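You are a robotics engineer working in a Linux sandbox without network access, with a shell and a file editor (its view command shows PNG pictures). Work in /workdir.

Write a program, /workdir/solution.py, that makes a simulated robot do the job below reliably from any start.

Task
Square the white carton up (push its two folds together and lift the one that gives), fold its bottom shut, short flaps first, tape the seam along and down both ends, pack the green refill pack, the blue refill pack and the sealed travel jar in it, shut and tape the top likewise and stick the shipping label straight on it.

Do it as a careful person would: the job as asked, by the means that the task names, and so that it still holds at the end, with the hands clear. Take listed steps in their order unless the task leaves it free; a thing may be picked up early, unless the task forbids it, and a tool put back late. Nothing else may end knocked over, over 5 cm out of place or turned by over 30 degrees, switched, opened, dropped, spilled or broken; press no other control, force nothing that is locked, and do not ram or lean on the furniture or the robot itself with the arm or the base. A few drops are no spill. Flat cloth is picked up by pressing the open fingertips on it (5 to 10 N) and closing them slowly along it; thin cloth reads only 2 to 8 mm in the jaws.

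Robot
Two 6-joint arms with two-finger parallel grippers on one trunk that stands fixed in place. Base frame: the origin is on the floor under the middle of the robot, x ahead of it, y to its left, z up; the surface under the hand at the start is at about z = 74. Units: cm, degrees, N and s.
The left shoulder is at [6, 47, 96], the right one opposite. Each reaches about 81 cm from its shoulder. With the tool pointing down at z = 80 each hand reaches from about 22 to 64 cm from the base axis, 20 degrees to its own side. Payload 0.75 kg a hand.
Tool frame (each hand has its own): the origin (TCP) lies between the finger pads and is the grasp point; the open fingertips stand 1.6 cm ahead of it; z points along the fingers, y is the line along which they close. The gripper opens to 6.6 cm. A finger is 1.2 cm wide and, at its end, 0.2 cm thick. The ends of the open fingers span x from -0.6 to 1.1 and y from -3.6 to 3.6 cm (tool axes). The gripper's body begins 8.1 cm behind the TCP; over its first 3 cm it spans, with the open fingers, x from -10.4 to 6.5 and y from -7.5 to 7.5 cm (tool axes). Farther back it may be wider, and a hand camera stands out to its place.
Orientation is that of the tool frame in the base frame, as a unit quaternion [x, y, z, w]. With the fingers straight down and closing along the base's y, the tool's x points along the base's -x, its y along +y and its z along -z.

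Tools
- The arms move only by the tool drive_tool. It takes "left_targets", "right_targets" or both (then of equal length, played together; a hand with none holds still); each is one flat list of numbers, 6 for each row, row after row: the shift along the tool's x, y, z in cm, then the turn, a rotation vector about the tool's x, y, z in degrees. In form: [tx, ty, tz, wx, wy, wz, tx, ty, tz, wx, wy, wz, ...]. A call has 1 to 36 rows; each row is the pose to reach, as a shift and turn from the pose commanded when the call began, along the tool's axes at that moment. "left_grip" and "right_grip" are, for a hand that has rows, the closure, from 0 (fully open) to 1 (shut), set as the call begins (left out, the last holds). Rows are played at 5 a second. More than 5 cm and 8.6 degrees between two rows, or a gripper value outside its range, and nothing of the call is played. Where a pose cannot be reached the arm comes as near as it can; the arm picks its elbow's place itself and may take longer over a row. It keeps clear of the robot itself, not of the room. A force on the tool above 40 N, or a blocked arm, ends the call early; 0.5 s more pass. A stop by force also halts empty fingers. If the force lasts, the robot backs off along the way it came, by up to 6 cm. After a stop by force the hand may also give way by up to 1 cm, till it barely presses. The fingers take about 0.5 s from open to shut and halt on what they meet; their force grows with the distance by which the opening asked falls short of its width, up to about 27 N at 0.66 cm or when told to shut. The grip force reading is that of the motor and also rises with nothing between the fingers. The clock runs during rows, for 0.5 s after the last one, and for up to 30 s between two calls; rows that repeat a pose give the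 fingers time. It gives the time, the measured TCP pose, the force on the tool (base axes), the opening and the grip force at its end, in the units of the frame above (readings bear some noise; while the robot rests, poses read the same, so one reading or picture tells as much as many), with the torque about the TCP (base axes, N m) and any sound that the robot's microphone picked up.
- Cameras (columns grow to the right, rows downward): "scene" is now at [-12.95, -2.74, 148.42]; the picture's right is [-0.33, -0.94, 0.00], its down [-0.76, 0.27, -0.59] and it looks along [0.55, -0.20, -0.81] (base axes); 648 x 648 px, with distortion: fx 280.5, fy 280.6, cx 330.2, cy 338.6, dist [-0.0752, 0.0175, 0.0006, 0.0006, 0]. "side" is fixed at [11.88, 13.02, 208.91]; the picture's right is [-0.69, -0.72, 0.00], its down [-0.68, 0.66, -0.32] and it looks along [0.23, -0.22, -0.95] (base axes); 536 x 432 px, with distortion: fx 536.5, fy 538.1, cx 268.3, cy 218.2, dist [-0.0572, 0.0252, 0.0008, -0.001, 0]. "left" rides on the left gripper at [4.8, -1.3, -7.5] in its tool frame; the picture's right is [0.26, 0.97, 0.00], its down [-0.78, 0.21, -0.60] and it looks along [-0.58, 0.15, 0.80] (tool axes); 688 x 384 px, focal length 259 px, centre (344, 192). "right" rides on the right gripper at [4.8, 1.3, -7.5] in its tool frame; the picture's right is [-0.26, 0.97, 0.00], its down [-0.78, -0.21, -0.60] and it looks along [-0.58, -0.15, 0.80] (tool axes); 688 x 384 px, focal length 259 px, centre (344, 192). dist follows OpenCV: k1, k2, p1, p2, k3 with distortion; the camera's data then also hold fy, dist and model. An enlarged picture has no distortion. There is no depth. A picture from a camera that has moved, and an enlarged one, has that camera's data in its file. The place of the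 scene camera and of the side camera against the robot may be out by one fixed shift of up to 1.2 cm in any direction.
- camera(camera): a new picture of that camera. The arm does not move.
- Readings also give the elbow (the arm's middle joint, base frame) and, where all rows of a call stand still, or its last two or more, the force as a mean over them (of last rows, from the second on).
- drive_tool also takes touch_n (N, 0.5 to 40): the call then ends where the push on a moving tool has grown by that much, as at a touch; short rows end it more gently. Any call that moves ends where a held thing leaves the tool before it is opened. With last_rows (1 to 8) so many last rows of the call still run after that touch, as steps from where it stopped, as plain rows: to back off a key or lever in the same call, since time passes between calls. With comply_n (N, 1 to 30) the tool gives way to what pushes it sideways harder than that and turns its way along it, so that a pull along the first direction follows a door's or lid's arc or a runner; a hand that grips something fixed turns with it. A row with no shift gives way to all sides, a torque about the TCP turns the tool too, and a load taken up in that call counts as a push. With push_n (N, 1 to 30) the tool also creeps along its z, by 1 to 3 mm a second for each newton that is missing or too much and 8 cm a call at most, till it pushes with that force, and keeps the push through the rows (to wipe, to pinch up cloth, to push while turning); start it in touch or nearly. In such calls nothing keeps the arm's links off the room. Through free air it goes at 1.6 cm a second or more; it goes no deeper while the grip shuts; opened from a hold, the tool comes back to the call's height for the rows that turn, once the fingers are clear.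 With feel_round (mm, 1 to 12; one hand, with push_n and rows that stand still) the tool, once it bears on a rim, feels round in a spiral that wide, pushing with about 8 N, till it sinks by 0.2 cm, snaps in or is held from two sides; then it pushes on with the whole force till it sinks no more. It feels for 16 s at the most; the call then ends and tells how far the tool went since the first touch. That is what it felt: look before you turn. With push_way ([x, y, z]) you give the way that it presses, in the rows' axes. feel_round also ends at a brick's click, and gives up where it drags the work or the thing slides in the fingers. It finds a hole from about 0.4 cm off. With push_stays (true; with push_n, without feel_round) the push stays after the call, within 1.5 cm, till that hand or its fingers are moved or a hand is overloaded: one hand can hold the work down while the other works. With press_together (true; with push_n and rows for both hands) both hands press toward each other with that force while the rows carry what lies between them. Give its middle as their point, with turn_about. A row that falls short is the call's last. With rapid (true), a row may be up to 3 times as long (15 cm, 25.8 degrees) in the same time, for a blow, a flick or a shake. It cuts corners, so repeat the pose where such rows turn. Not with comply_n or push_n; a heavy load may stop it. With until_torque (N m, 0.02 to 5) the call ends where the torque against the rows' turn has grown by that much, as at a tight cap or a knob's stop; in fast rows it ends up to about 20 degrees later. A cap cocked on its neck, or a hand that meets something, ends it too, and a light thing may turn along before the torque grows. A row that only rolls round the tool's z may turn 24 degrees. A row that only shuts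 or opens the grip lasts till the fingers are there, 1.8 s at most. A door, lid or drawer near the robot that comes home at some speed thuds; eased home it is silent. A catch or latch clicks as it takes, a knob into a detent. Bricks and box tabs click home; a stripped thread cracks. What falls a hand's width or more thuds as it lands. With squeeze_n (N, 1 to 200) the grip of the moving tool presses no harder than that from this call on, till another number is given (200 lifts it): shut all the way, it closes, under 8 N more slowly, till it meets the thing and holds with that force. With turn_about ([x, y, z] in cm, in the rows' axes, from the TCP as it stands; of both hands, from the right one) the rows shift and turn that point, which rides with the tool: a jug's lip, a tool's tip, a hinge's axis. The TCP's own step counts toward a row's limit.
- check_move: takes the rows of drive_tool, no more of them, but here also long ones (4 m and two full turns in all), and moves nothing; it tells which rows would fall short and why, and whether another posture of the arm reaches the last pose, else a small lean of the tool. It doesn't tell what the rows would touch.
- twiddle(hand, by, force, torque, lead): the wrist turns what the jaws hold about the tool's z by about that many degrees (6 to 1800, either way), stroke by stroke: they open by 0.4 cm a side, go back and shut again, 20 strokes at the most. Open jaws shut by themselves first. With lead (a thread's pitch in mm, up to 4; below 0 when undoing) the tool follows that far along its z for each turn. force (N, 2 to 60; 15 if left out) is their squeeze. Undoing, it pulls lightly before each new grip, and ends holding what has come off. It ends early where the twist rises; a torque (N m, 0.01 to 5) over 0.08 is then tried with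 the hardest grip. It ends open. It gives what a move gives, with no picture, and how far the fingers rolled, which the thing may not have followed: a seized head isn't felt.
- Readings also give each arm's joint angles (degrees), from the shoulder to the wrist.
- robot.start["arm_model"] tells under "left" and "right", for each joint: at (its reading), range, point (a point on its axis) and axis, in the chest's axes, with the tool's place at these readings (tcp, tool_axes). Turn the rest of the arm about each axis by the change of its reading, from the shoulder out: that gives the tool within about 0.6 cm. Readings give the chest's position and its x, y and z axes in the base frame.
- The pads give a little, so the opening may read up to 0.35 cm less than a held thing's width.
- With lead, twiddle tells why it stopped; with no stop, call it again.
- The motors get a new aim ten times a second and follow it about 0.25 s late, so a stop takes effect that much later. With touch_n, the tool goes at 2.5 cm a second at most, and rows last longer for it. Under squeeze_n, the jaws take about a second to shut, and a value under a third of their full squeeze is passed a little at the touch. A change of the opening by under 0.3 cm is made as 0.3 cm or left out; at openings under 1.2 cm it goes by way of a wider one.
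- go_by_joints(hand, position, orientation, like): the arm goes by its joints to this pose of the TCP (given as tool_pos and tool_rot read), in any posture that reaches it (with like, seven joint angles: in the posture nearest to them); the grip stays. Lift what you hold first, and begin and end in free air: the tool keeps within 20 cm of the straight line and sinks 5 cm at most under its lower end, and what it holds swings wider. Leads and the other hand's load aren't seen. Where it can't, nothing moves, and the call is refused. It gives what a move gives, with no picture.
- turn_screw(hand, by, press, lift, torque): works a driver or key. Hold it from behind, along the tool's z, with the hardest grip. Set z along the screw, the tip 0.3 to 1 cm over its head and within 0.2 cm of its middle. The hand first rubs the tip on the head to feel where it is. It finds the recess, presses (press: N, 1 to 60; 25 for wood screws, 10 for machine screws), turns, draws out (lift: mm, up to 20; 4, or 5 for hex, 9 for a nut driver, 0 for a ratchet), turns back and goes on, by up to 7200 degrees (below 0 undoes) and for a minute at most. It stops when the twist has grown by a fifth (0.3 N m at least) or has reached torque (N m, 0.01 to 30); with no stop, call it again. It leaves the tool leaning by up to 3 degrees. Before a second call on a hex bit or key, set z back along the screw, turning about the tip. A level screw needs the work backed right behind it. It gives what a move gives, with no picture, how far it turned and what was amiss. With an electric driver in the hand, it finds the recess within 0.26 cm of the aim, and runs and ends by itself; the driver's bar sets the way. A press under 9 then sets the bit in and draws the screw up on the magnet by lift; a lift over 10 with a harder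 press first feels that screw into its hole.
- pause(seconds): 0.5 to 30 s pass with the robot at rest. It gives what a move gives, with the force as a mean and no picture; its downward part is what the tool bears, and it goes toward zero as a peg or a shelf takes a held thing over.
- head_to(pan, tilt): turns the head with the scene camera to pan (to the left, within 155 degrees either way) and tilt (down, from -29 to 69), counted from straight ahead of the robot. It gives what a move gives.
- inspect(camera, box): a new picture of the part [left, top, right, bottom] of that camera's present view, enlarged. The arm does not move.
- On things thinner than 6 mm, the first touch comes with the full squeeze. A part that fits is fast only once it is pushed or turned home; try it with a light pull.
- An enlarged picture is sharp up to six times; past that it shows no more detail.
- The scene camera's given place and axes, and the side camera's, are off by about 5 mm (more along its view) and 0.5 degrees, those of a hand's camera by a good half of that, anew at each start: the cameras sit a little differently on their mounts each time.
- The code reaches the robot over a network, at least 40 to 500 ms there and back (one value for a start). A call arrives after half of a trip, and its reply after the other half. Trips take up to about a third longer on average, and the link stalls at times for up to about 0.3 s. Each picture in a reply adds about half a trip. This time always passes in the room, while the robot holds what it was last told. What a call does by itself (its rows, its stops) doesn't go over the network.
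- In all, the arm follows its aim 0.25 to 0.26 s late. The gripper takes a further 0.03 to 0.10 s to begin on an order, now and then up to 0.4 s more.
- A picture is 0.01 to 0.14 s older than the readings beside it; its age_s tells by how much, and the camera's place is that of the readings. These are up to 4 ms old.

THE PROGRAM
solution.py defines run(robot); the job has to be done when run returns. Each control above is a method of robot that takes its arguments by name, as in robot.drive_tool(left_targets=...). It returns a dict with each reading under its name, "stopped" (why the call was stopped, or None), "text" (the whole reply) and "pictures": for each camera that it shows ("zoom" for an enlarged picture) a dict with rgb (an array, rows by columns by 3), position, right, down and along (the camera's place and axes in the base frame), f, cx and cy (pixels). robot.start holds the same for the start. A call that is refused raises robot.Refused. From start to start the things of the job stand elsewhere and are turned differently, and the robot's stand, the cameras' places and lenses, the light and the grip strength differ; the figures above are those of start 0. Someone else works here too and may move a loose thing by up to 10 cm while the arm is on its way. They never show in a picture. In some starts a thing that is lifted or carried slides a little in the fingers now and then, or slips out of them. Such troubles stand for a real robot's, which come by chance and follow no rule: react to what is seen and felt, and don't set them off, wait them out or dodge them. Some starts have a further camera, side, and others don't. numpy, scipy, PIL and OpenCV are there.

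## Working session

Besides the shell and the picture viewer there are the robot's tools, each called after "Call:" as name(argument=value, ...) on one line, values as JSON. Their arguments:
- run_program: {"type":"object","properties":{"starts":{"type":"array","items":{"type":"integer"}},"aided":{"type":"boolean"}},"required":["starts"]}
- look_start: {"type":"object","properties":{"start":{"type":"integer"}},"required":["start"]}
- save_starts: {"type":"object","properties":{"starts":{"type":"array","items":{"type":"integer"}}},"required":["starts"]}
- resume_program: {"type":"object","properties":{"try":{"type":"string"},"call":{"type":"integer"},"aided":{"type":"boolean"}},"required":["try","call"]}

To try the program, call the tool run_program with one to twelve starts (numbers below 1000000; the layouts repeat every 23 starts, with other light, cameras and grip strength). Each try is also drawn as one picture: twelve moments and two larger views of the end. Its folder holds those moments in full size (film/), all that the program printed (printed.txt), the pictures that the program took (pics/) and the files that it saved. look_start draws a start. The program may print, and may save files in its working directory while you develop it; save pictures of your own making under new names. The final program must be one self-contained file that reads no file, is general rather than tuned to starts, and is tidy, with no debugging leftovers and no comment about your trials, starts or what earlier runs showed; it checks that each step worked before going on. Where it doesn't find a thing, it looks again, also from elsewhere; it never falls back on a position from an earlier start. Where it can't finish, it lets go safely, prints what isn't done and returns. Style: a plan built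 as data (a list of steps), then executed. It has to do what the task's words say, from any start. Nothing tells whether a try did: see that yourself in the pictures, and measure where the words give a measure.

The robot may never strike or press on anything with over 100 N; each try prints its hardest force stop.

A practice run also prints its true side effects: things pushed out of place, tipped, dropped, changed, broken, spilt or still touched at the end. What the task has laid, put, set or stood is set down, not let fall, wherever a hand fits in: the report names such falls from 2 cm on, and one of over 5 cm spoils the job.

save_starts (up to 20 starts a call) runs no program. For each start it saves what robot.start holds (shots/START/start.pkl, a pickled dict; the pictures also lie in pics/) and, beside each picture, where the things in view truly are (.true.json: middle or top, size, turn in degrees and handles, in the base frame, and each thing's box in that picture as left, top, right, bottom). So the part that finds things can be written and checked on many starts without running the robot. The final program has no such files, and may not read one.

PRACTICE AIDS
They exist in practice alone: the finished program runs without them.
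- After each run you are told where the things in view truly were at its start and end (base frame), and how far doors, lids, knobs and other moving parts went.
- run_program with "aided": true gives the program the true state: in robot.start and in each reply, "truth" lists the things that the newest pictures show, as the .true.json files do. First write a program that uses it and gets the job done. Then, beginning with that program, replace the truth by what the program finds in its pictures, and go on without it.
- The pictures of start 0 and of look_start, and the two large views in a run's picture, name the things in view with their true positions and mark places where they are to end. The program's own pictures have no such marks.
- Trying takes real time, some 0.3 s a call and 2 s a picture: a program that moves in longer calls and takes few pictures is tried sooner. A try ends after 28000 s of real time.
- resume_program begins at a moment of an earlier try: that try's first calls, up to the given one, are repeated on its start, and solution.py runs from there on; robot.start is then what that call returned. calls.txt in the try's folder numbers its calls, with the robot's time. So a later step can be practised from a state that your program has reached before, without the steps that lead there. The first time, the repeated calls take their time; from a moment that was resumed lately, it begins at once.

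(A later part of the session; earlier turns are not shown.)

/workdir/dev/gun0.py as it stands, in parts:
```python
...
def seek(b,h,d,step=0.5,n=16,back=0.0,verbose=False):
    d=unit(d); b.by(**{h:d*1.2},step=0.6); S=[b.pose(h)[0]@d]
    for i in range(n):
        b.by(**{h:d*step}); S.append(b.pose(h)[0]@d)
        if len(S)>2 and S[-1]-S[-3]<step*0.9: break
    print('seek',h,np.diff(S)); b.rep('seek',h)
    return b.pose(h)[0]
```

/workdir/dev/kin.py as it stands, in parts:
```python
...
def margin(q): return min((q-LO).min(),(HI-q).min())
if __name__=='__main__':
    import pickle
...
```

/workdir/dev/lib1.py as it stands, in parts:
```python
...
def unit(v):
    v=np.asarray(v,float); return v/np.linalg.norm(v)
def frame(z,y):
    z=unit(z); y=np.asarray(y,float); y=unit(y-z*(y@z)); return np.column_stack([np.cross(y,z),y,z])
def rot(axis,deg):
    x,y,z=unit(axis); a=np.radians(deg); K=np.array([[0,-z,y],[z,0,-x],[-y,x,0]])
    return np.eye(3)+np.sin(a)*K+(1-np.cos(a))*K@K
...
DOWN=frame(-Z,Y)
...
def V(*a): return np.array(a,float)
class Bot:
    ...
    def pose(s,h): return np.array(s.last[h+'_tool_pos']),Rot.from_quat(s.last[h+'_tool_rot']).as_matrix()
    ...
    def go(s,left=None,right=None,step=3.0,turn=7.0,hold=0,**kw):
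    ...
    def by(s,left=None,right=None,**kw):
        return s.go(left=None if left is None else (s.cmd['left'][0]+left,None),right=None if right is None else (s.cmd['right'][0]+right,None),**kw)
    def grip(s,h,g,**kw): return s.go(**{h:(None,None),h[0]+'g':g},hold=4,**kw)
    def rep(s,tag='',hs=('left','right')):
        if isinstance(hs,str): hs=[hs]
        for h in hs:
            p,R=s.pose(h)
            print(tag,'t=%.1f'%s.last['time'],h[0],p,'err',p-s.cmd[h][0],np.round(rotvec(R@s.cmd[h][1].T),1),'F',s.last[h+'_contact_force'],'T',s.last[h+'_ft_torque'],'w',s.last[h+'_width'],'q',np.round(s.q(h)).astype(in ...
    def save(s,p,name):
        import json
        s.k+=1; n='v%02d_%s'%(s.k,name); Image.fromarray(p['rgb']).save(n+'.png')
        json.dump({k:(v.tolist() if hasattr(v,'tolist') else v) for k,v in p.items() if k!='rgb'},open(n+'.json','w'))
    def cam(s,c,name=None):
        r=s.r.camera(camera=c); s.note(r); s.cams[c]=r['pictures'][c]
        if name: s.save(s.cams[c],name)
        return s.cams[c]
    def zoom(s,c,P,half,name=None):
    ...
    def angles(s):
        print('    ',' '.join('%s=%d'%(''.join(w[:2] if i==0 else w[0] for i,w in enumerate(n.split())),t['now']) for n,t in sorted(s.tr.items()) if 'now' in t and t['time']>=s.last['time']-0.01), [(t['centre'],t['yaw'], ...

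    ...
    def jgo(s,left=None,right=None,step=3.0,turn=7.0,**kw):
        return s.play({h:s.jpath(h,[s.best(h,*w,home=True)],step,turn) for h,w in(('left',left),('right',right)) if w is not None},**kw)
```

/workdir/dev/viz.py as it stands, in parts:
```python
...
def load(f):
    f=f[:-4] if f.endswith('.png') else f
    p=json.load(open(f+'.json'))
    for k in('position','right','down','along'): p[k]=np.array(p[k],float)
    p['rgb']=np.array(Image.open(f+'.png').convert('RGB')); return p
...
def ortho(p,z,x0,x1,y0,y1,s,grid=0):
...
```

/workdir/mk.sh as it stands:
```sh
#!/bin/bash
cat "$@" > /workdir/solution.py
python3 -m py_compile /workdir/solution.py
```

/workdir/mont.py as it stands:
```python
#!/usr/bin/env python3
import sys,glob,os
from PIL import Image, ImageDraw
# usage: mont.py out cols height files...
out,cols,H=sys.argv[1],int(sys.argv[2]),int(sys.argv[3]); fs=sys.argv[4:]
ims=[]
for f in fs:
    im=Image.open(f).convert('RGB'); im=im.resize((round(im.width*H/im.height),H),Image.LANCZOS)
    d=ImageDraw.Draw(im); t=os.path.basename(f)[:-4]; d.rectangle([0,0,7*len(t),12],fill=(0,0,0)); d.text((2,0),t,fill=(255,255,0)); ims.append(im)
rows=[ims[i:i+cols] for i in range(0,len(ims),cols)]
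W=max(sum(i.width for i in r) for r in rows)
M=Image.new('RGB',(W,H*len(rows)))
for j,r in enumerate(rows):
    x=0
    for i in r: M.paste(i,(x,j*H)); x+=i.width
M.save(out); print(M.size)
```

View /workdir/start0/pics/000_scene.png

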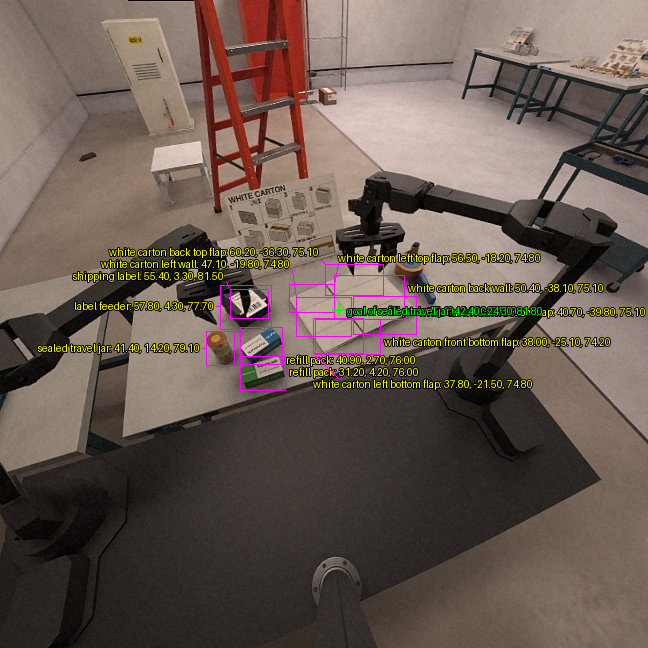

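```bash
cd /workdir && python3 -c "
import json
for t in json.load(open('shots/0/pics/000_scene.true.json')) if False else []: pass
import glob
f=sorted(glob.glob('shots/0/pics/*true.json')); print(f)
d=json.load(open([x for x in f if 'side' in x][0]))
for t in (d if isinstance(d,list) else d.values()): print(t)
"; cat runs/014_start8/printed.txt; ls runs/014_start8; cat runs/014_start8/calls.txt | tail -50
```

```text
['shots/0/pics/000_left.true.json', 'shots/0/pics/000_right.true.json', 'shots/0/pics/000_scene.true.json', 'shots/0/pics/000_side.true.json']
0.0
[{'name': 'white carton', 'centre': [47.8, -23.3, 74.2], 'size': [22.0, 12.1, 0.4], 'yaw': -80.0, 'tilt': 0, 'foot_top_z': [74.0, 74.3], 'box': [233, 174, 303, 243]}, {'name': 'refill pack', 'centre': [31.2, 4.2, 76.0], 'size': [11.5, 5.2, 4.0], 'yaw': -88.0, 'tilt': 0, 'foot_top_z': [74.0, 78.0], 'box': [223, 288, 266, 338]}, {'name': 'white carton inside', 'top': [42.4, -24.3, 81.8], 'size': [20.8, 13.8], 'yaw': -80.0}, {'name': 'refill pack', 'centre': [40.9, 2.7, 76.0], 'size': [11.5, 5.2, 4.0], 'yaw': 113.0, 'tilt': 0, 'foot_top_z': [74.0, 78.0], 'box': [219, 255, 237, 305]}, {'name': 'sealed travel jar', 'centre': [41.4, 14.2, 79.1], 'size': [5.6, 5.6, 10.2], 'yaw': -78.0, 'tilt': 0, 'foot_top_z': [74.0, 84.2], 'box': [167, 294, 185, 323]}, {'name': 'shipping label', 'centre': [55.4, 3.3, 81.5], 'size': [7.6, 11.4, 0.0], 'yaw': -67.0, 'tilt': 0, 'foot_top_z': [81.4, 81.6], 'box': [150, 213, 205, 248]}, {'name': 'white carton left bottom flap', 'centre': [37.8, -21.5, 74.8], 'handles': [[35.3, -24.4, 74.9]], 'moves': 'turns', 'axis': [0.18, -0.98, 0.03], 'pivot': [41.6, -20.9, 74.8], 'now': 0.0, 'shut_open': [90.0, 0.0], 'box': [270, 198, 326, 257]}, {'name': 'white carton front bottom flap', 'centre': [38.0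, -25.1, 74.2], 'handles': [[34.5, -22.1, 74.2]], 'moves': 'turns', 'axis': [-0.18, 0.98, 0.0], 'pivot': [41.8, -24.4, 74.2], 'now': 0.0, 'shut_open': [90.0, 0.0], 'box': [273, 195, 341, 259]}, {'name': 'white carton back bottom flap', 'centre': [40.7, -39.8, 75.1], 'handles': [[38.4, -43.8, 75.1]], 'moves': 'turns', 'axis': [0.18, -0.98, 0.0], 'pivot': [44.5, -39.1, 75.1], 'now': 0.0, 'shut_open': [90.0, 0.0], 'box': [304, 152, 368, 213]}, {'name': 'white carton left wall', 'centre': [47.1, -19.8, 74.8], 'moves': 'turns', 'axis': [-0.98, -0.18, 0.0], 'pivot': [48.5, -27.2, 74.9], 'now': 2.0, 'shut_open': [90.0, 0.0], 'box': [235, 174, 303, 241]}, {'name': 'label feeder', 'centre': [57.8, 4.3, 77.7], 'size': [12.0, 11.8, 7.5], 'yaw': -67.0, 'tilt': 0, 'foot_top_z': [74.0, 81.5], 'box': [137, 203, 200, 268]}, {'name': 'white carton back wall', 'centre': [50.4, -38.1, 75.1], 'moves': 'turns', 'axis': [-0.98, -0.18, 0.0], 'pivot': [52.4, -48.9, 74.9], 'now': 178.0, 'shut_open': [90.0, 0.0], 'box': [267, 123, 332, 198]}, {'name': 'white carton left top flap', 'centre': [56.5, -18.2, 74.8], 'handles': [[59.4, -17.6, 74.8]], 'moves': 'turns', 'axis': [-0.18, 0.98, -0.03], 'pivot': [52.7, -18.8, 74.8], 'now': 0.0, 'shut_open': [90.0, 0.0], 'box': [212, 159, 267, 216]}, {'name': 'white carton front top flap', 'centre': [57.5, -21.5, 74.2], 'handles': [[60.4, -21.0, 74.2]], 'moves': 'turns', 'axis': [0.18, -0.98, 0.0], 'pivot': [53.7, -22.2, 74.2], 'now': 0.0, 'shut_open': [90.0, 0.0], 'box': [212, 157, 267, 215]}, {'name': 'white carton back top flap', 'centre': [60.2, -36.3, 75.1], 'handles': [[63.1, -35.8, 75.1]], 'moves': 'turns', 'axis': [-0.18, 0.98, 0.0], 'pivot': [56.4, -37.0, 75.1], 'now': 0.0, 'shut_open': [90.0, 0.0], 'box': [245, 101, 304, 172]}]
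[ 49.02 -15.38  74.  ] [ 0.12 -0.99  0.  ] [ 0.99  0.12 -0.  ]
seek left [0.49 0.67 0.29 0.02]
seek t=14.6 l [47.62 -1.91 75.68] err [ 0.23 -0.11  0.93] [-0.2 -0.1  0.3] F [-13.0, 15.7, 10.8] T [0.3, 0.42, -0.23] w 6.6 q [ 45  62  49  20  50 -48]
seek right [0.54 0.52 0.47 0.36 0.04]
seek t=20.6 r [ 52.37 -43.4   75.02] err [-0.05  0.32  0.72] [ 0.9  0.4 -0.8] F [-11.4, -1.8, 16.7] T [-0.11, 0.53, 0.04] w 6.6 q [  -4   44   88   25   55 -116]
74.20990754074136 73.51649180674254
     babf=0 batf=0 baw=178 frbf=0 frtf=0 lebf=0 letf=0 lew=2 ribf=0 [([49.0, -15.4, 74.2], -83.0, 0)]
push t=23.5 l [47.68 -3.77 75.77] err [0.05 0.01 0.11] [-0.  -0.1  0.2] F [-15.3, 17.5, 3.1] T [-0.25, -0.12, 0.15] w 6.6 q [ 46  67  39  18  55 -45]
push t=23.5 r [ 52.44 -43.19  75.03] err [ 0.34 -2.15  0.01] [ 0.5 -0.2 -2. ] F [4.9, -9.5, 10.1] T [-0.05, 0.61, 0.22] w 6.6 q [  -4   43   89   25   54 -115]
     babf=0 batf=0 baw=178 frbf=0 frtf=0 lebf=0 letf=0 lew=2 ribf=0 [([49.3, -15.2, 74.2], -85.0, 0)]
arc t=26.5 r [ 51.41 -41.1   76.47] err [-0.64 -0.45 -1.45] [ 0.4  1.6 -0. ] F [1.8, -2.0, -7.5] T [-0.25, -0.35, 0.0] w 6.59 q [  -3   42   89   29   58 -117]
     babf=0 batf=0 baw=178 frbf=0 frtf=0 lebf=0 letf=0 lew=2 ribf=0 [([49.2, -15.1, 74.6], -85.0, 2)]
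arc t=30.4 r [ 51.64 -39.8   82.72] err [-0.07 -1.96 -1.22] [-0.1  0.7 -1.5] F [2.1, -6.6, -5.1] T [-0.18, -0.3, -0.06] w 6.58 q [  -5   37   89   38   68 -120]
     batf=0 baw=178 frbf=0 frtf=0 lebf=0 letf=0 lew=2 ribf=0 [([49.4, -14.5, 76.8], -84.0, 13)]
arc t=33.7 r [ 52.17 -38.01  86.17] err [ 0.9  -3.86 -0.79] [-0.2 -0.3 -3.8] F [4.5, -13.2, -0.3] T [-0.16, -0.23, 0.04] w 6.57 q [  -6   35   88   46   72 -120]
     babf=0 batf=0 baw=169 frbf=0 frtf=0 lebf=0 letf=0 lew=10 ribf=0 [([49.8, -14.0, 77.3], -84.0, 16)]
     babf=0 batf=0 baw=125 frbf=0 frtf=0 lebf=0 letf=0 lew=54 ribf=0 ritf=0 riw=54 [([48.5, -15.2, 75.6], -89.0, 5)]
arc t=41.1 r [ 50.74 -27.77  88.61] err [ 0.31 -0.65 -0.  ] [ 0.3  0.1 -0.9] F [4.3, -2.5, 2.8] T [-0.07, 0.08, 0.13] w 6.59 q [   3   35   90   60   73 -122]
     batf=0 baw=93 frbf=0 frtf=0 lebf=0 letf=0 lew=86 ribf=0 ritf=0 riw=86 [([48.6, -15.2, 75.6], -89.0, 4)]
     babf=0 batf=0 baw=141 frbf=0 frtf=0 lebf=0 letf=0 lew=38 ribf=0 ritf=0 riw=38 [([47.7, -16.5, 74.2], -91.0, 0)]
     babf=0 batf=0 baw=141 frbf=0 frtf=0 lebf=0 letf=0 lew=38 ribf=0 ritf=0 riw=38 [([47.7, -16.5, 74.2], -91.0, 0)]
calls.txt
film
film.png
pics
printed.txt
solution.py
v01_down.json
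v01_down.png
v02_push.json
v02_push.png
v03_a12.json
v03_a12.png
v04_a40.json
v04_a40.png
v05_a60.json
v05_a60.png
v06_tilt.json
v06_tilt.png
v07_a90.json
v07_a90.png
v08_free.json
v08_free.png
v09_later.json
v09_later.png
1 3.2 s drive_tool
2 3.4 s camera
3 3.7 s camera
4 7.6 s drive_tool
5 9.5 s drive_tool
6 10.8 s drive_tool
7 11.8 s drive_tool
8 12.7 s drive_tool
9 13.7 s drive_tool
10 14.6 s drive_tool
11 15.9 s drive_tool
12 16.9 s drive_tool
13 17.8 s drive_tool
14 18.8 s drive_tool
15 19.7 s drive_tool
16 20.6 s drive_tool
17 20.9 s inspect
18 21.5 s camera
19 23.5 s drive_tool
20 23.7 s inspect
21 24.4 s camera
22 26.5 s drive_tool
23 26.7 s inspect
24 27.3 s camera
25 30.4 s drive_tool
26 30.6 s inspect
27 31.3 s camera
28 33.7 s drive_tool
29 33.9 s inspect
30 34.6 s camera
31 36.9 s drive_tool
32 37.1 s inspect
33 37.8 s camera
34 41.1 s drive_tool
35 41.3 s inspect
36 42.0 s camera
37 45.8 s pause
38 49.1 s drive_tool
39 49.4 s inspect
40 50.0 s camera
41 60.9 s pause
42 61.1 s inspect
43 61.7 s camera
```

```bash
cd /workdir && python3 mont.py tmp/m.png 3 420 runs/014_start8/v0*.png
```

```text
(1260, 1260)
```

View /workdir/tmp/m.png

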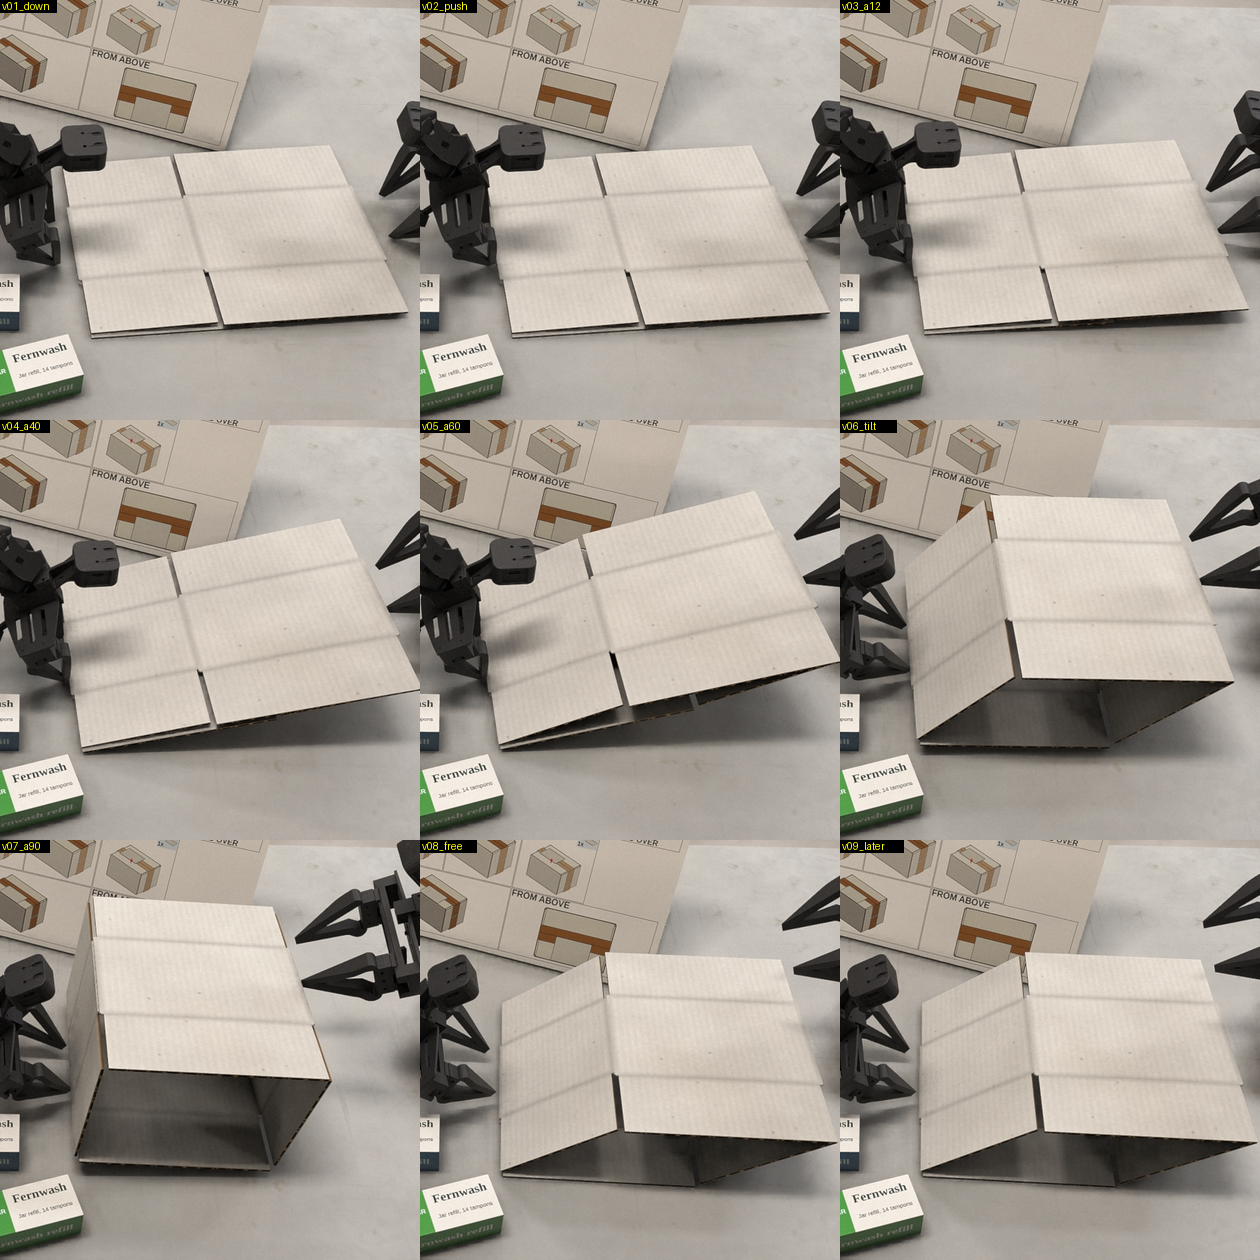

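```bash
cd /workdir && cat > dev/lay.py <<'E'
import json,glob,pickle,numpy as np,cv2
def truth(s):
    T={}
    for f in sorted(glob.glob(f'/workdir/shots/{s}/pics/*true.json')):
        d=json.load(open(f)); L=[v for v in d.values() if isinstance(v,list)][0]
        for t in L:
            n=t['name']
            if n=='refill pack': n+=str(t['centre'][:2])
            T[n]=t
    return T
def rect(c,sz,yaw):
    a=np.radians(yaw); u=np.array([np.cos(a),np.sin(a)]); v=np.array([-u[1],u[0]])
    return np.array([np.array(c[:2])+u*i*sz[0]/2+v*j*sz[1]/2 for i,j in((1,1),(1,-1),(-1,-1),(-1,1))])
if __name__=='__main__':
    S=3.0; ims=[]
    for s in range(23):
        T=truth(s); im=np.full((int(65*S),int(125*S),3),255,np.uint8)
        px=lambda P:np.round(np.stack([(50-np.array(P)[...,1])*S,(80-np.array(P)[...,0])*S],-1)).astype(np.int32)
        for x in range(20,80,10): cv2.line(im,tuple(px([x,50])),tuple(px([x,-75])),(230,230,230))
        for y in range(-70,50,10): cv2.line(im,tuple(px([15,y])),tuple(px([80,y])),(230,230,230) if y else (160,160,160))
        cv2.circle(im,tuple(px([6,47])),int(60*S),(255,180,180)); cv2.circle(im,tuple(px([6,47])),int(76*S),(255,180,180)); cv2.circle(im,tuple(px([6,-47])),int(60*S),(180,255,180))
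        for n,t in T.items():
            if n=='white carton':
                a=np.radians(t['yaw']); u=np.array([np.cos(a),np.sin(a)])
                cv2.polylines(im,[px(rect(np.array(t['centre'][:2])+7.5*u,(37,27.5),t['yaw']))],True,(0,0,0))
            elif n.startswith('refill'): cv2.fillPoly(im,[px(rect(t['centre'],t['size'],t['yaw']))],(0,160,0))
            elif 'jar' in n: cv2.circle(im,tuple(px(t['centre'][:2])),int(2.8*S),(0,120,220),-1)
            elif 'feeder' in n: cv2.polylines(im,[px(rect(t['centre'],t['size'],t['yaw']))],True,(60,60,60),2)
            elif 'label' in n: cv2.polylines(im,[px(rect(t['centre'],t['size'],t['yaw']))],True,(200,0,200))
            elif 'gun' in n:
                a=np.radians(t['yaw']); u=np.array([np.cos(a),np.sin(a)]); v=np.array([-u[1],u[0]]); H=np.array(t['handles'][0][:2])
                cv2.fillPoly(im,[px(rect(H,(12.8,2.3),t['yaw']))],(255,0,0)); cv2.circle(im,tuple(px(H+12.6*u+2.4*v)),int(5.4*S),(0,140,255),2); cv2.circle(im,tuple(px(H+23.15*u-3.8*v)),int(1.2*S),(0,0,0),-1)
            elif 'white' not in n: print(s,n,t.get('centre'),t.get('size'))
        cv2.putText(im,str(s),(3,14),0,0.5,(0,0,255),1); cv2.rectangle(im,(0,0),(im.shape[1]-1,im.shape[0]-1),(0,0,0)); ims.append(im)
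    ims.append(ims[0]*0)
    cv2.imwrite('/workdir/tmp/m.png',np.vstack([np.hstack(ims[i:i+4]) for i in range(0,24,4)]))
E
python3 dev/lay.py
```

```text
4 leaflet [69.8, -19.6, 87.3] [42.0, 19.3, 26.5]
10 leaflet [72.7, -18.5, 87.3] [42.0, 19.3, 26.5]
15 leaflet [77.8, -29.5, 87.3] [42.0, 19.3, 26.5]
```

View /workdir/tmp/m.png

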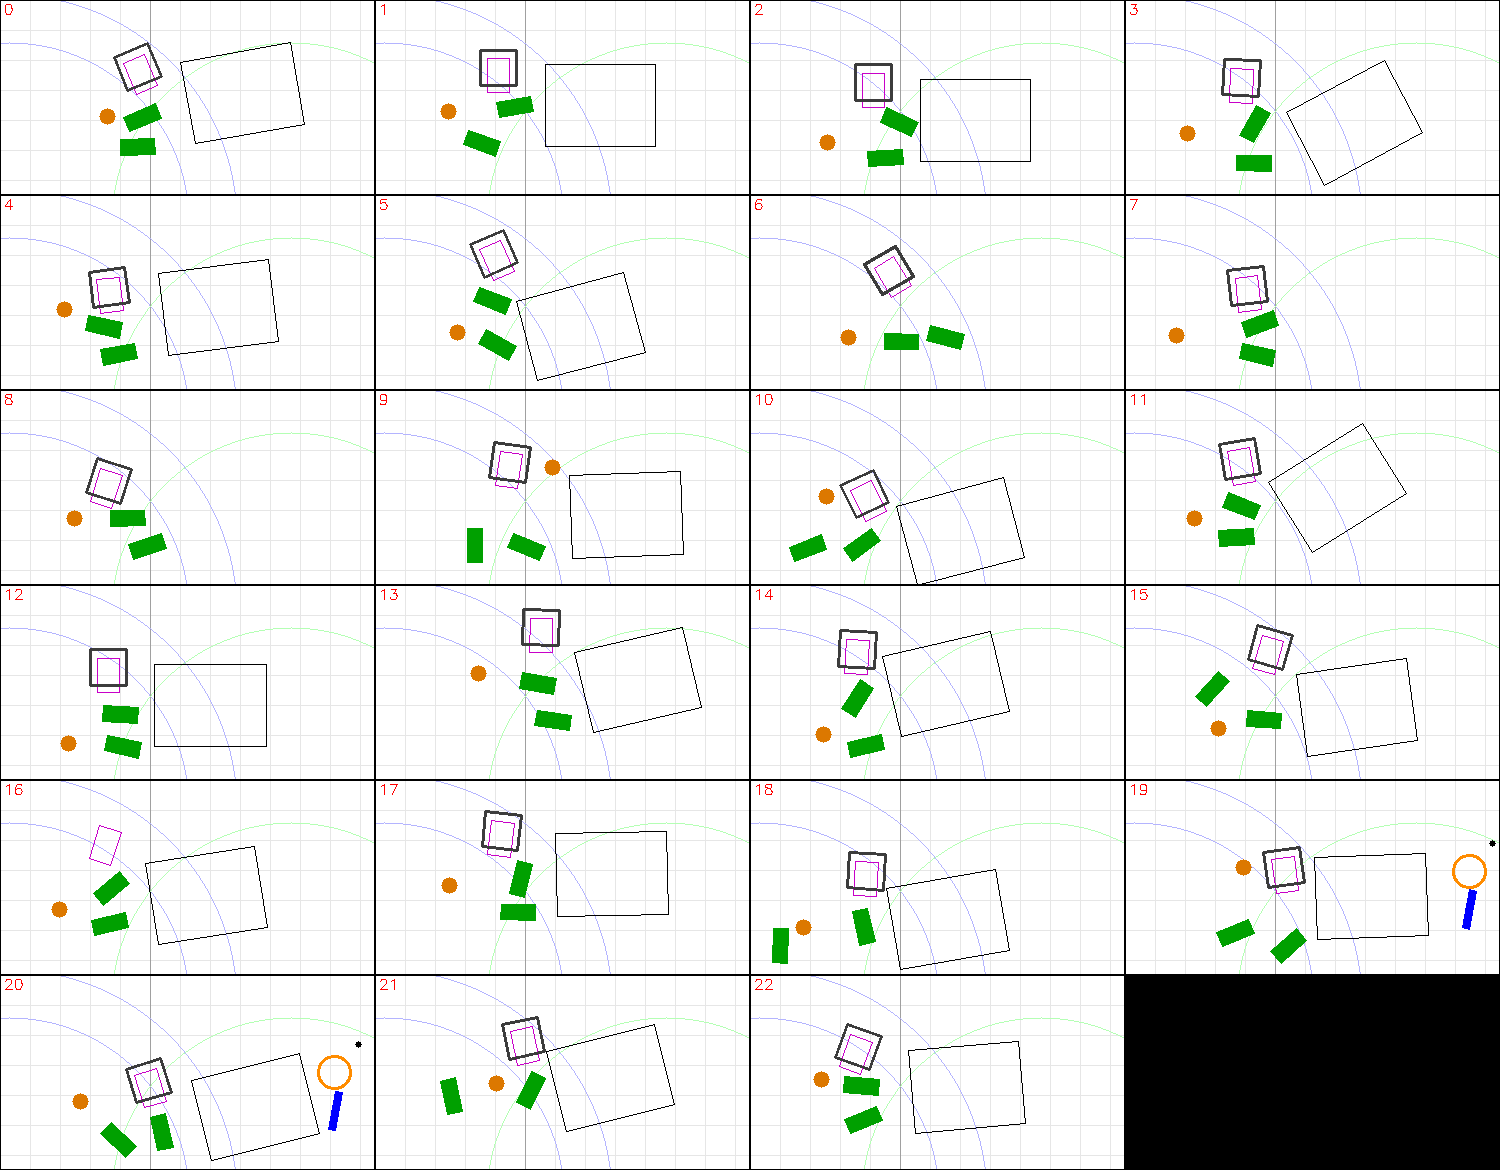

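```bash
cd /workdir && cat > tmp/o.py <<'E'
import sys; sys.path.insert(0,'dev')
from viz import *
ims=[]
for s in range(23):
    p=load(f'shots/{s}/pics/000_scene'); im=ortho(p,74,10,90,-80,65,2.6).copy()
    for x in range(20,90,20):
        for y in range(-60,61,20): cv2.circle(im,(round((65-y)*2.6),round((90-x)*2.6)),2,(255,0,0) if y else (0,0,255),-1)
    cv2.putText(im,str(s),(3,14),0,0.5,(255,255,0),2); ims.append(im)
ims.append(ims[0]*0)
Image.fromarray(np.vstack([np.hstack(ims[i:i+4]) for i in range(0,24,4)])).save('tmp/m.png')
E
python3 tmp/o.py
```

```text
(no output)
```

View /workdir/tmp/m.png

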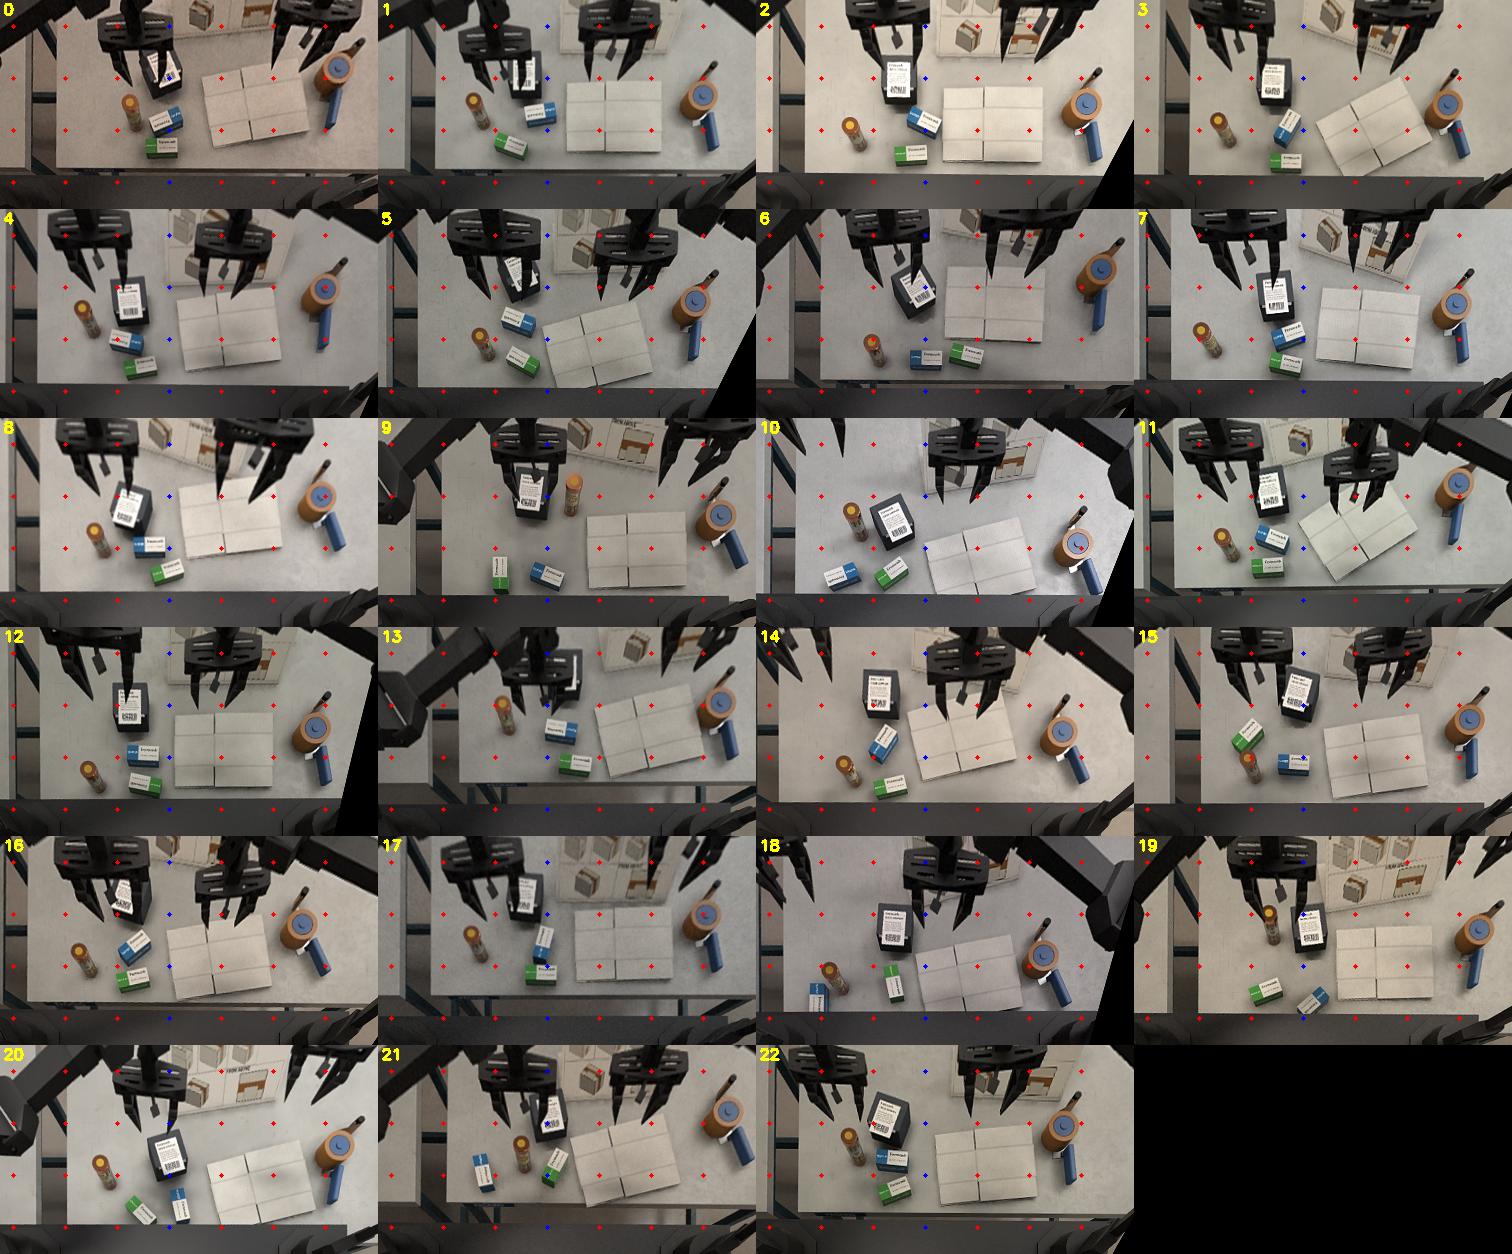

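```bash
cd /workdir && cat > dev/x0.py <<'E'
def cs(a): return np.cos(np.radians(a))
def sn(a): return np.sin(np.radians(a))
def things(b,name):
    return [t for t in b.r.camera(camera='side')['truth'] if t['name']==name]
def flatframe(b):
    b.cam('side'); b.cam('scene')
    t=b.tr.get('white carton')
    if t: u=rot(Z,t['yaw'])@X; C=np.array(t['centre'])
    else:
        t=b.tr['left wall']; u=unit((np.array(t['pivot'])-np.array(t['centre']))*[1,1,0]); C=np.array(t['centre'])+u*3.5
    C[2]=74; return C,u,np.cross(Z,u)
def clear(b):
    T=things(b,'refill pack')+things(b,'sealed travel jar')
    spots=[V(46,30,0),V(54,30,0),V(36,34,0)]
    T=sorted(T[:2],key=lambda t:-t['centre'][0])[::-1]+T[2:]
    for t,s in zip(T[::-1],spots[::-1]):
        c=np.array(t['centre']); jar='jar' in t['name']
        a=rot(Z,t['yaw'])@X if not jar else -Y
        if a[1]>0: a=-a
        R=frame(-Z,np.cross(Z,a)); P=c+Z*(3 if jar else 0.8)
        b.go(left=(P*[1,1,0]+Z*92,R),lg=0); b.go(left=(P,R),step=2,hold=1); b.grip('left',1)
        R2=frame(-Z,X); s=s+Z*(P[2]+0.3)
        b.go(left=[(P*[1,1,0]+Z*93,R),(s*[1,1,0]+Z*93,R2),(s,R2)]); b.grip('left',0); b.go(left=(s*[1,1,0]+Z*93,R2))
E
cat > dev/e7.py <<'E'
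def run(robot):
    b=Bot(robot)
    b.go(right=([32,-45,100],DOWN))
    clear(b)
    C,u,v=flatframe(b); print(C,u,v)
    def lh(tip,tilt):
        z=-Z*cs(tilt)+u*sn(tilt); return np.array(tip)-1.6*z,frame(z,v)
    def rh(tip,t):
        z=-Z*cs(t)-u*sn(t); y=-u*cs(t)+Z*sn(t); return np.array(tip)+3.3*y-1.6*z,frame(z,y)
    def look(n):
        b.zoom('scene',C+u*3+Z*6,24,n); b.cam('side'); b.angles()
    Lp=C-u*13; Rp=C+u*28
    b.jgo(left=lh(Lp+Z*14,50),right=rh(Rp+Z*12,18),lg=0,rg=0)
    b.go(left=lh(Lp+Z*2.5,50),right=rh(Rp+Z*2.5,18),step=2)
    seek(b,'left',-Z); seek(b,'right',-Z)
    zl=b.pose('left')[0][2]-lh(V(0,0,0),50)[0][2]-74; zr=b.pose('right')[0][2]-rh(V(0,0,0),18)[0][2]-74
    print(zl,zr)
    C0=C.copy()
    Lp=C-u*10.7+Z*zl
    b.go(left=lh(Lp,50),right=rh(C+u*24.5+Z*zr,18),step=0.5); b.rep('push'); look('push')
    def arc(th,r=14.6,down=0): return C+u*(10.3+r*cs(th))+Z*(r*sn(th)+zr-down)
    for ths in ([10,20],[30,40],[50,60,70]):
        b.go(right=[rh(arc(th,down=th/70*1.5),18) for th in ths],step=0.7); b.rep('arc'); look('a%d'%ths[-1])
    b.go(right=[rh(arc(80,down=1.7),18),rh(arc(86,down=2.8),18)],step=0.7); b.rep('arc'); look('a86')
    b.by(left=-u*14+Z*2); look('leftoff')
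    for ths in ([95,105],[115,125],[135]):
        b.go(right=[rh(arc(th,down=2.8),18) for th in ths],step=0.7); b.rep('arc','right'); look('a%d'%ths[-1])
    b.go(right=[rh(arc(th,down=0),18) for th in (120,100)],step=0.7); b.by(right=u*4+Z*5); look('free')
    robot.pause(seconds=10); look('later')
E
./mk.sh dev/lib1.py dev/gun0.py dev/x0.py dev/e7.py
```

```text
(no output)
```

Call:
run_program(starts=[12], aided=true)

```text
start 12: the program ran to its end; ended at 118 s after 68 calls; force stops 1, the hardest at 40 N; side effects: order label is still touched; picture: runs/016_start12/film.png
truly, at the start (base frame, cm): white carton middle [40.0, -12.5, 74.2], turned -90.0 degrees; refill pack middle [26.2, 9.2, 76.0], turned 78.0 degrees; white carton inside top [34.5, -12.5, 81.8], turned -90.0 degrees; refill pack middle [37.0, 10.0, 76.0], turned -93.0 degrees; sealed travel jar middle [27.2, 27.3, 79.1], turned 106.0 degrees; shipping label middle [50.0, 14.0, 81.5], turned -90.0 degrees; white carton left bottom flap middle [30.5, -9.0, 74.8], turned to 0.0 degrees (shut 90.0, open 0.0); white carton left wall middle [40.0, -9.0, 74.8], turned to 2.0 degrees (shut 90.0, open 0.0); white carton front bottom flap middle [30.1, -12.5, 74.2], turned to 0.0 degrees (shut 90.0, open 0.0); white carton left top flap middle [49.5, -9.0, 74.8], turned to 0.0 degrees (shut 90.0, open 0.0); white carton front top flap middle [49.9, -12.5, 74.2], turned to 0.0 degrees (shut 90.0, open 0.0); white carton back bottom flap middle [30.1, -27.5, 75.1], turned to 0.0 degrees (shut 90.0, open 0.0); white carton back wall middle [40.0, -27.5, 75.1], turned to 178.0 degrees (shut 90.0, open 0.0); white carton back top flap middle [49.9, -27.5, 75.1], turned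 to 0.0 degrees (shut 90.0, open 0.0); label feeder middle [52.6, 14.0, 77.7], turned -90.0 degrees
truly, at the end (base frame, cm): white carton middle [40.0, -11.0, 74.2], turned -90.0 degrees; refill pack middle [46.0, 29.5, 76.0], turned 90.0 degrees; white carton inside top [34.5, -10.9, 81.8], turned -90.0 degrees; refill pack middle [54.0, 29.6, 76.0], turned -91.0 degrees; sealed travel jar middle [36.0, 33.5, 79.1], turned 106.0 degrees; shipping label middle [49.8, 14.9, 81.8], turned -96.0 degrees; label feeder middle [52.3, 14.6, 77.7], turned -96.0 degrees; white carton left wall middle [40.0, -7.5, 74.8], turned to 2.0 degrees (shut 90.0, open 0.0); white carton back wall middle [39.9, -26.0, 75.1], turned to 178.0 degrees (shut 90.0, open 0.0); white carton left bottom flap middle [30.5, -7.4, 74.8], turned to 0.0 degrees (shut 90.0, open 0.0); white carton left top flap middle [49.5, -7.5, 74.8], turned to 0.0 degrees (shut 90.0, open 0.0); white carton back top flap middle [49.8, -26.0, 75.1], turned to 0.0 degrees (shut 90.0, open 0.0); white carton back bottom flap middle [30.0, -25.9, 75.1], turned to 0.0 degrees (shut 90.0, open 0.0); white carton right bottom flap middle [30.4, -29.4, 74.4], turned to -0.0 degrees (shut 90.0, open 0.0); white carton front bottom flap middle [30.1, -10.9, 74.2], turned to 0.0 degrees (shut 90.0, open 0.0); white carton front top flap middle [49.9, -11.0, 74.2], turned to 0.0 degrees (shut 90.0, open 0.0)
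truly, parts that move: white carton left bottom flap turns from 90 (shut) to 0 (open) degrees: 0 at the start, 0 to 0 on the way, 0 at the end; white carton left wall turns from 90 (shut) to 0 (open) degrees: 2 at the start, 2 to 2 on the way, 2 at the end; white carton front bottom flap turns from 90 (shut) to 0 (open) degrees: 0 at the start, 0 to 0 on the way, 0 at the end; white carton left top flap turns from 90 (shut) to 0 (open) degrees: 0 at the start, 0 to 0 on the way, 0 at the end; white carton front top flap turns from 90 (shut) to 0 (open) degrees: 0 at the start, 0 to 0 on the way, 0 at the end; white carton back bottom flap turns from 90 (shut) to 0 (open) degrees: 0 at the start, 0 to 0 on the way, 0 at the end; white carton back wall turns from 90 (shut) to 0 (open) degrees: 178 at the start, 178 to 178 on the way, 178 at the end; white carton back top flap turns from 90 (shut) to 0 (open) degrees: 0 at the start, 0 to 0 on the way, 0 at the end
arc t=77.5 r [ 39.87 -31.43  84.78] err [-0.13 -0.09 -0.45] [ 0.4  0.8 -0.3] F [0.7, -0.1, -7.3] T [0.04, -0.25, -0.14] w 6.6 q [ 15  14 118  25  47  -1]
     babf=0 batf=0 baw=178 frbf=0 frtf=0 lebf=0 letf=0 lew=2 ribf=0 [([40.0, -11.0, 74.2], -90.0, 0)]
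TEXT ['stops so far: 1, the hardest at 40 N']
arc t=81.9 l [40.3  -0.3  77.85] err [0.3  0.27 0.6 ] [-0.2  0.8  1. ] F [-3.1, 3.2, 3.2] T [-0.06, 0.02, 0.02] w 6.55 q [  43   47   89   83   34 -115]
arc t=81.9 r [ 40.06 -25.29  88.86] err [ 0.06 -0.14 -0.06] [ 0.3  0.2 -0.5] F [-4.1, -0.9, -3.7] T [0.14, -0.24, -0.11] w 6.6 q [ 24  12 110  22  52  12]
     babf=0 batf=0 baw=178 frbf=0 frtf=0 lebf=0 letf=0 lew=2 ribf=0 [([40.0, -11.0, 74.2], -90.0, 0)]
TEXT ['stops so far: 1, the hardest at 40 N']
arc t=85.2 l [40.29 -0.31 77.83] err [0.29 0.26 0.58] [-0.2  0.8  1. ] F [-2.5, 3.3, 3.1] T [-0.09, 0.05, 0.01] w 6.55 q [  43   47   89   83   34 -115]
arc t=85.2 r [ 40.02 -21.36  88.87] err [ 0.02 -0.19  0.41] [ 0.4 -0.1 -0.2] F [-7.2, -4.9, 0.9] T [-0.01, 0.31, 0.05] w 6.6 q [ 30  15 106  21  51  18]
     babf=0 batf=0 baw=178 frbf=0 frtf=0 lebf=0 letf=0 lew=2 ribf=0 [([40.0, -11.0, 74.2], -90.0, 0)]
TEXT ['stops so far: 1, the hardest at 40 N']
     babf=0 batf=0 baw=178 frbf=0 frtf=0 lebf=0 letf=0 lew=2 ribf=0 [([40.0, -11.0, 74.2], -90.0, 0)]
TEXT ['stops so far: 1, the hardest at 40 N']
arc t=91.6 r [ 40.04 -16.49  88.4 ] err [ 0.04 -0.11  0.4 ] [ 0.3 -0.1 -0.2] F [-7.9, -5.6, 1.8] T [-0.04, 0.31, 0.06] w 6.6 q [ 36  20 100  19  51  25]
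     babf=0 batf=0 baw=178 frbf=0 frtf=0 lebf=0 letf=0 lew=2 ribf=0 [([40.0, -11.0, 74.2], -90.0, 0)]
TEXT ['stops so far: 1, the hardest at 40 N']
arc t=95.2 r [ 40.2  -12.04  86.39] err [ 0.2  -0.26  0.53] [ 0.2 -0.1 -0.2] F [-7.8, -7.3, 1.7] T [-0.09, 0.32, 0.08] w 6.6 q [40 26 94 18 50 30]
     babf=0 batf=0 baw=178 frbf=0 frtf=0 lebf=0 letf=0 lew=2 ribf=0 [([40.0, -11.0, 74.2], -90.0, 0)]
TEXT ['stops so far: 1, the hardest at 40 N']
arc t=98.0 r [ 40.22 -10.15  84.68] err [ 0.22 -0.32  0.46] [ 0.1 -0.1 -0.2] F [-7.5, -6.6, 2.3] T [-0.1, 0.34, 0.04] w 6.6 q [42 30 91 18 48 31]
     babf=0 batf=0 baw=178 frbf=0 frtf=0 lebf=0 letf=0 lew=2 ribf=0 [([40.0, -11.0, 74.2], -90.0, 0)]
TEXT ['stops so far: 1, the hardest at 40 N']
TEXT ['stops so far: 1, the hardest at 40 N']
     babf=0 batf=0 baw=178 frbf=0 frtf=0 lebf=0 letf=0 lew=2 ribf=0 [([40.0, -11.0, 74.2], -90.0, 0)]
     babf=0 batf=0 baw=178 frbf=0 frtf=0 lebf=0 letf=0 lew=2 ribf=0 [([40.0, -11.0, 74.2], -90.0, 0)]
```

```bash
cd /workdir && head -30 runs/016_start12/printed.txt; python3 mont.py tmp/m.png 3 400 runs/016_start12/v0[1-6]*.png
```

```text
[ 40.  -12.5  74. ] [ 0. -1.  0.] [ 1.  0. -0.]
TEXT ['stops so far: 1, the hardest at 40 N', 'stopped in row 1 (left hand): the force on the tool passed its limit at 40 N (the readings are from after the stop); the commanded pose is now the measured one']
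seek left [0.09 0.31]
seek t=61.7 l [40.12  1.02 77.23] err [0. 0. 0.] [0. 0. 0.] F [9.6, -9.5, -5.5] T [0.11, 0.06, -0.58] w 6.55 q [  42   46   92   88   35 -127]
TEXT ['stops so far: 1, the hardest at 40 N']
TEXT ['stops so far: 1, the hardest at 40 N']
TEXT ['stops so far: 1, the hardest at 40 N']
TEXT ['stops so far: 1, the hardest at 40 N']
TEXT ['stops so far: 1, the hardest at 40 N']
TEXT ['stops so far: 1, the hardest at 40 N']
seek right [0.52 0.51 0.47 0.24 0.02]
seek t=68.0 r [ 40.54 -37.61  76.7 ] err [0.54 0.25 1.36] [ 1.2 -0.6 -1.5] F [-9.8, -5.4, 31.2] T [-0.9, 0.77, 0.05] w 6.53 q [  5  25 122  34  35 -23]
2.2215398245015336 0.1585534924904266
TEXT ['stops so far: 1, the hardest at 40 N']
push t=70.4 l [40.23 -0.22 77.89] err [0.23 0.35 0.64] [-0.2  0.8  1. ] F [-5.4, 6.9, 4.4] T [-0.03, 0.07, 0.03] w 6.55 q [  43   47   89   83   34 -115]
push t=70.4 r [ 40.04 -34.3   76.9 ] err [0.04 0.06 0.2 ] [ 0.8 -0.  -0.5] F [-5.7, -1.6, 0.7] T [0.04, -0.01, -0.1] w 6.6 q [ 10  25 122  34  35 -17]
     babf=0 batf=0 baw=178 frbf=0 frtf=0 lebf=0 letf=0 lew=2 ribf=0 [([40.0, -11.0, 74.2], -90.0, 0)]
TEXT ['stops so far: 1, the hardest at 40 N']
arc t=74.0 l [40.26 -0.27 77.9 ] err [0.26 0.3  0.65] [-0.2  0.8  1. ] F [-5.1, 5.5, 4.2] T [-0.07, 0.08, 0.03] w 6.55 q [  43   47   89   83   34 -115]
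arc t=74.0 r [ 39.81 -33.82  80.78] err [-0.19  0.06 -0.48] [ 0.6  0.8 -0.5] F [-0.9, -0.8, -7.7] T [0.03, -0.29, -0.2] w 6.6 q [ 11  19 121  29  41 -10]
     babf=0 batf=0 baw=178 frbf=0 frtf=0 lebf=0 letf=0 lew=2 ribf=0 [([40.0, -11.0, 74.2], -90.0, 0)]
TEXT ['stops so far: 1, the hardest at 40 N']
arc t=77.5 l [40.29 -0.28 77.87] err [0.29 0.29 0.62] [-0.3  0.8  1.1] F [-4.1, 4.5, 3.6] T [-0.03, 0.04, 0.01] w 6.55 q [  43   47   89   83   34 -115]
arc t=77.5 r [ 39.87 -31.43  84.78] err [-0.13 -0.09 -0.45] [ 0.4  0.8 -0.3] F [0.7, -0.1, -7.3] T [0.04, -0.25, -0.14] w 6.6 q [ 15  14 118  25  47  -1]
     babf=0 batf=0 baw=178 frbf=0 frtf=0 lebf=0 letf=0 lew=2 ribf=0 [([40.0, -11.0, 74.2], -90.0, 0)]
TEXT ['stops so far: 1, the hardest at 40 N']
arc t=81.9 l [40.3  -0.3  77.85] err [0.3  0.27 0.6 ] [-0.2  0.8  1. ] F [-3.1, 3.2, 3.2] T [-0.06, 0.02, 0.02] w 6.55 q [  43   47   89   83   34 -115]
arc t=81.9 r [ 40.06 -25.29  88.86] err [ 0.06 -0.14 -0.06] [ 0.3  0.2 -0.5] F [-4.1, -0.9, -3.7] T [0.14, -0.24, -0.11] w 6.6 q [ 24  12 110  22  52  12]
     babf=0 batf=0 baw=178 frbf=0 frtf=0 lebf=0 letf=0 lew=2 ribf=0 [([40.0, -11.0, 74.2], -90.0, 0)]
TEXT ['stops so far: 1, the hardest at 40 N']
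(1200, 800)
```

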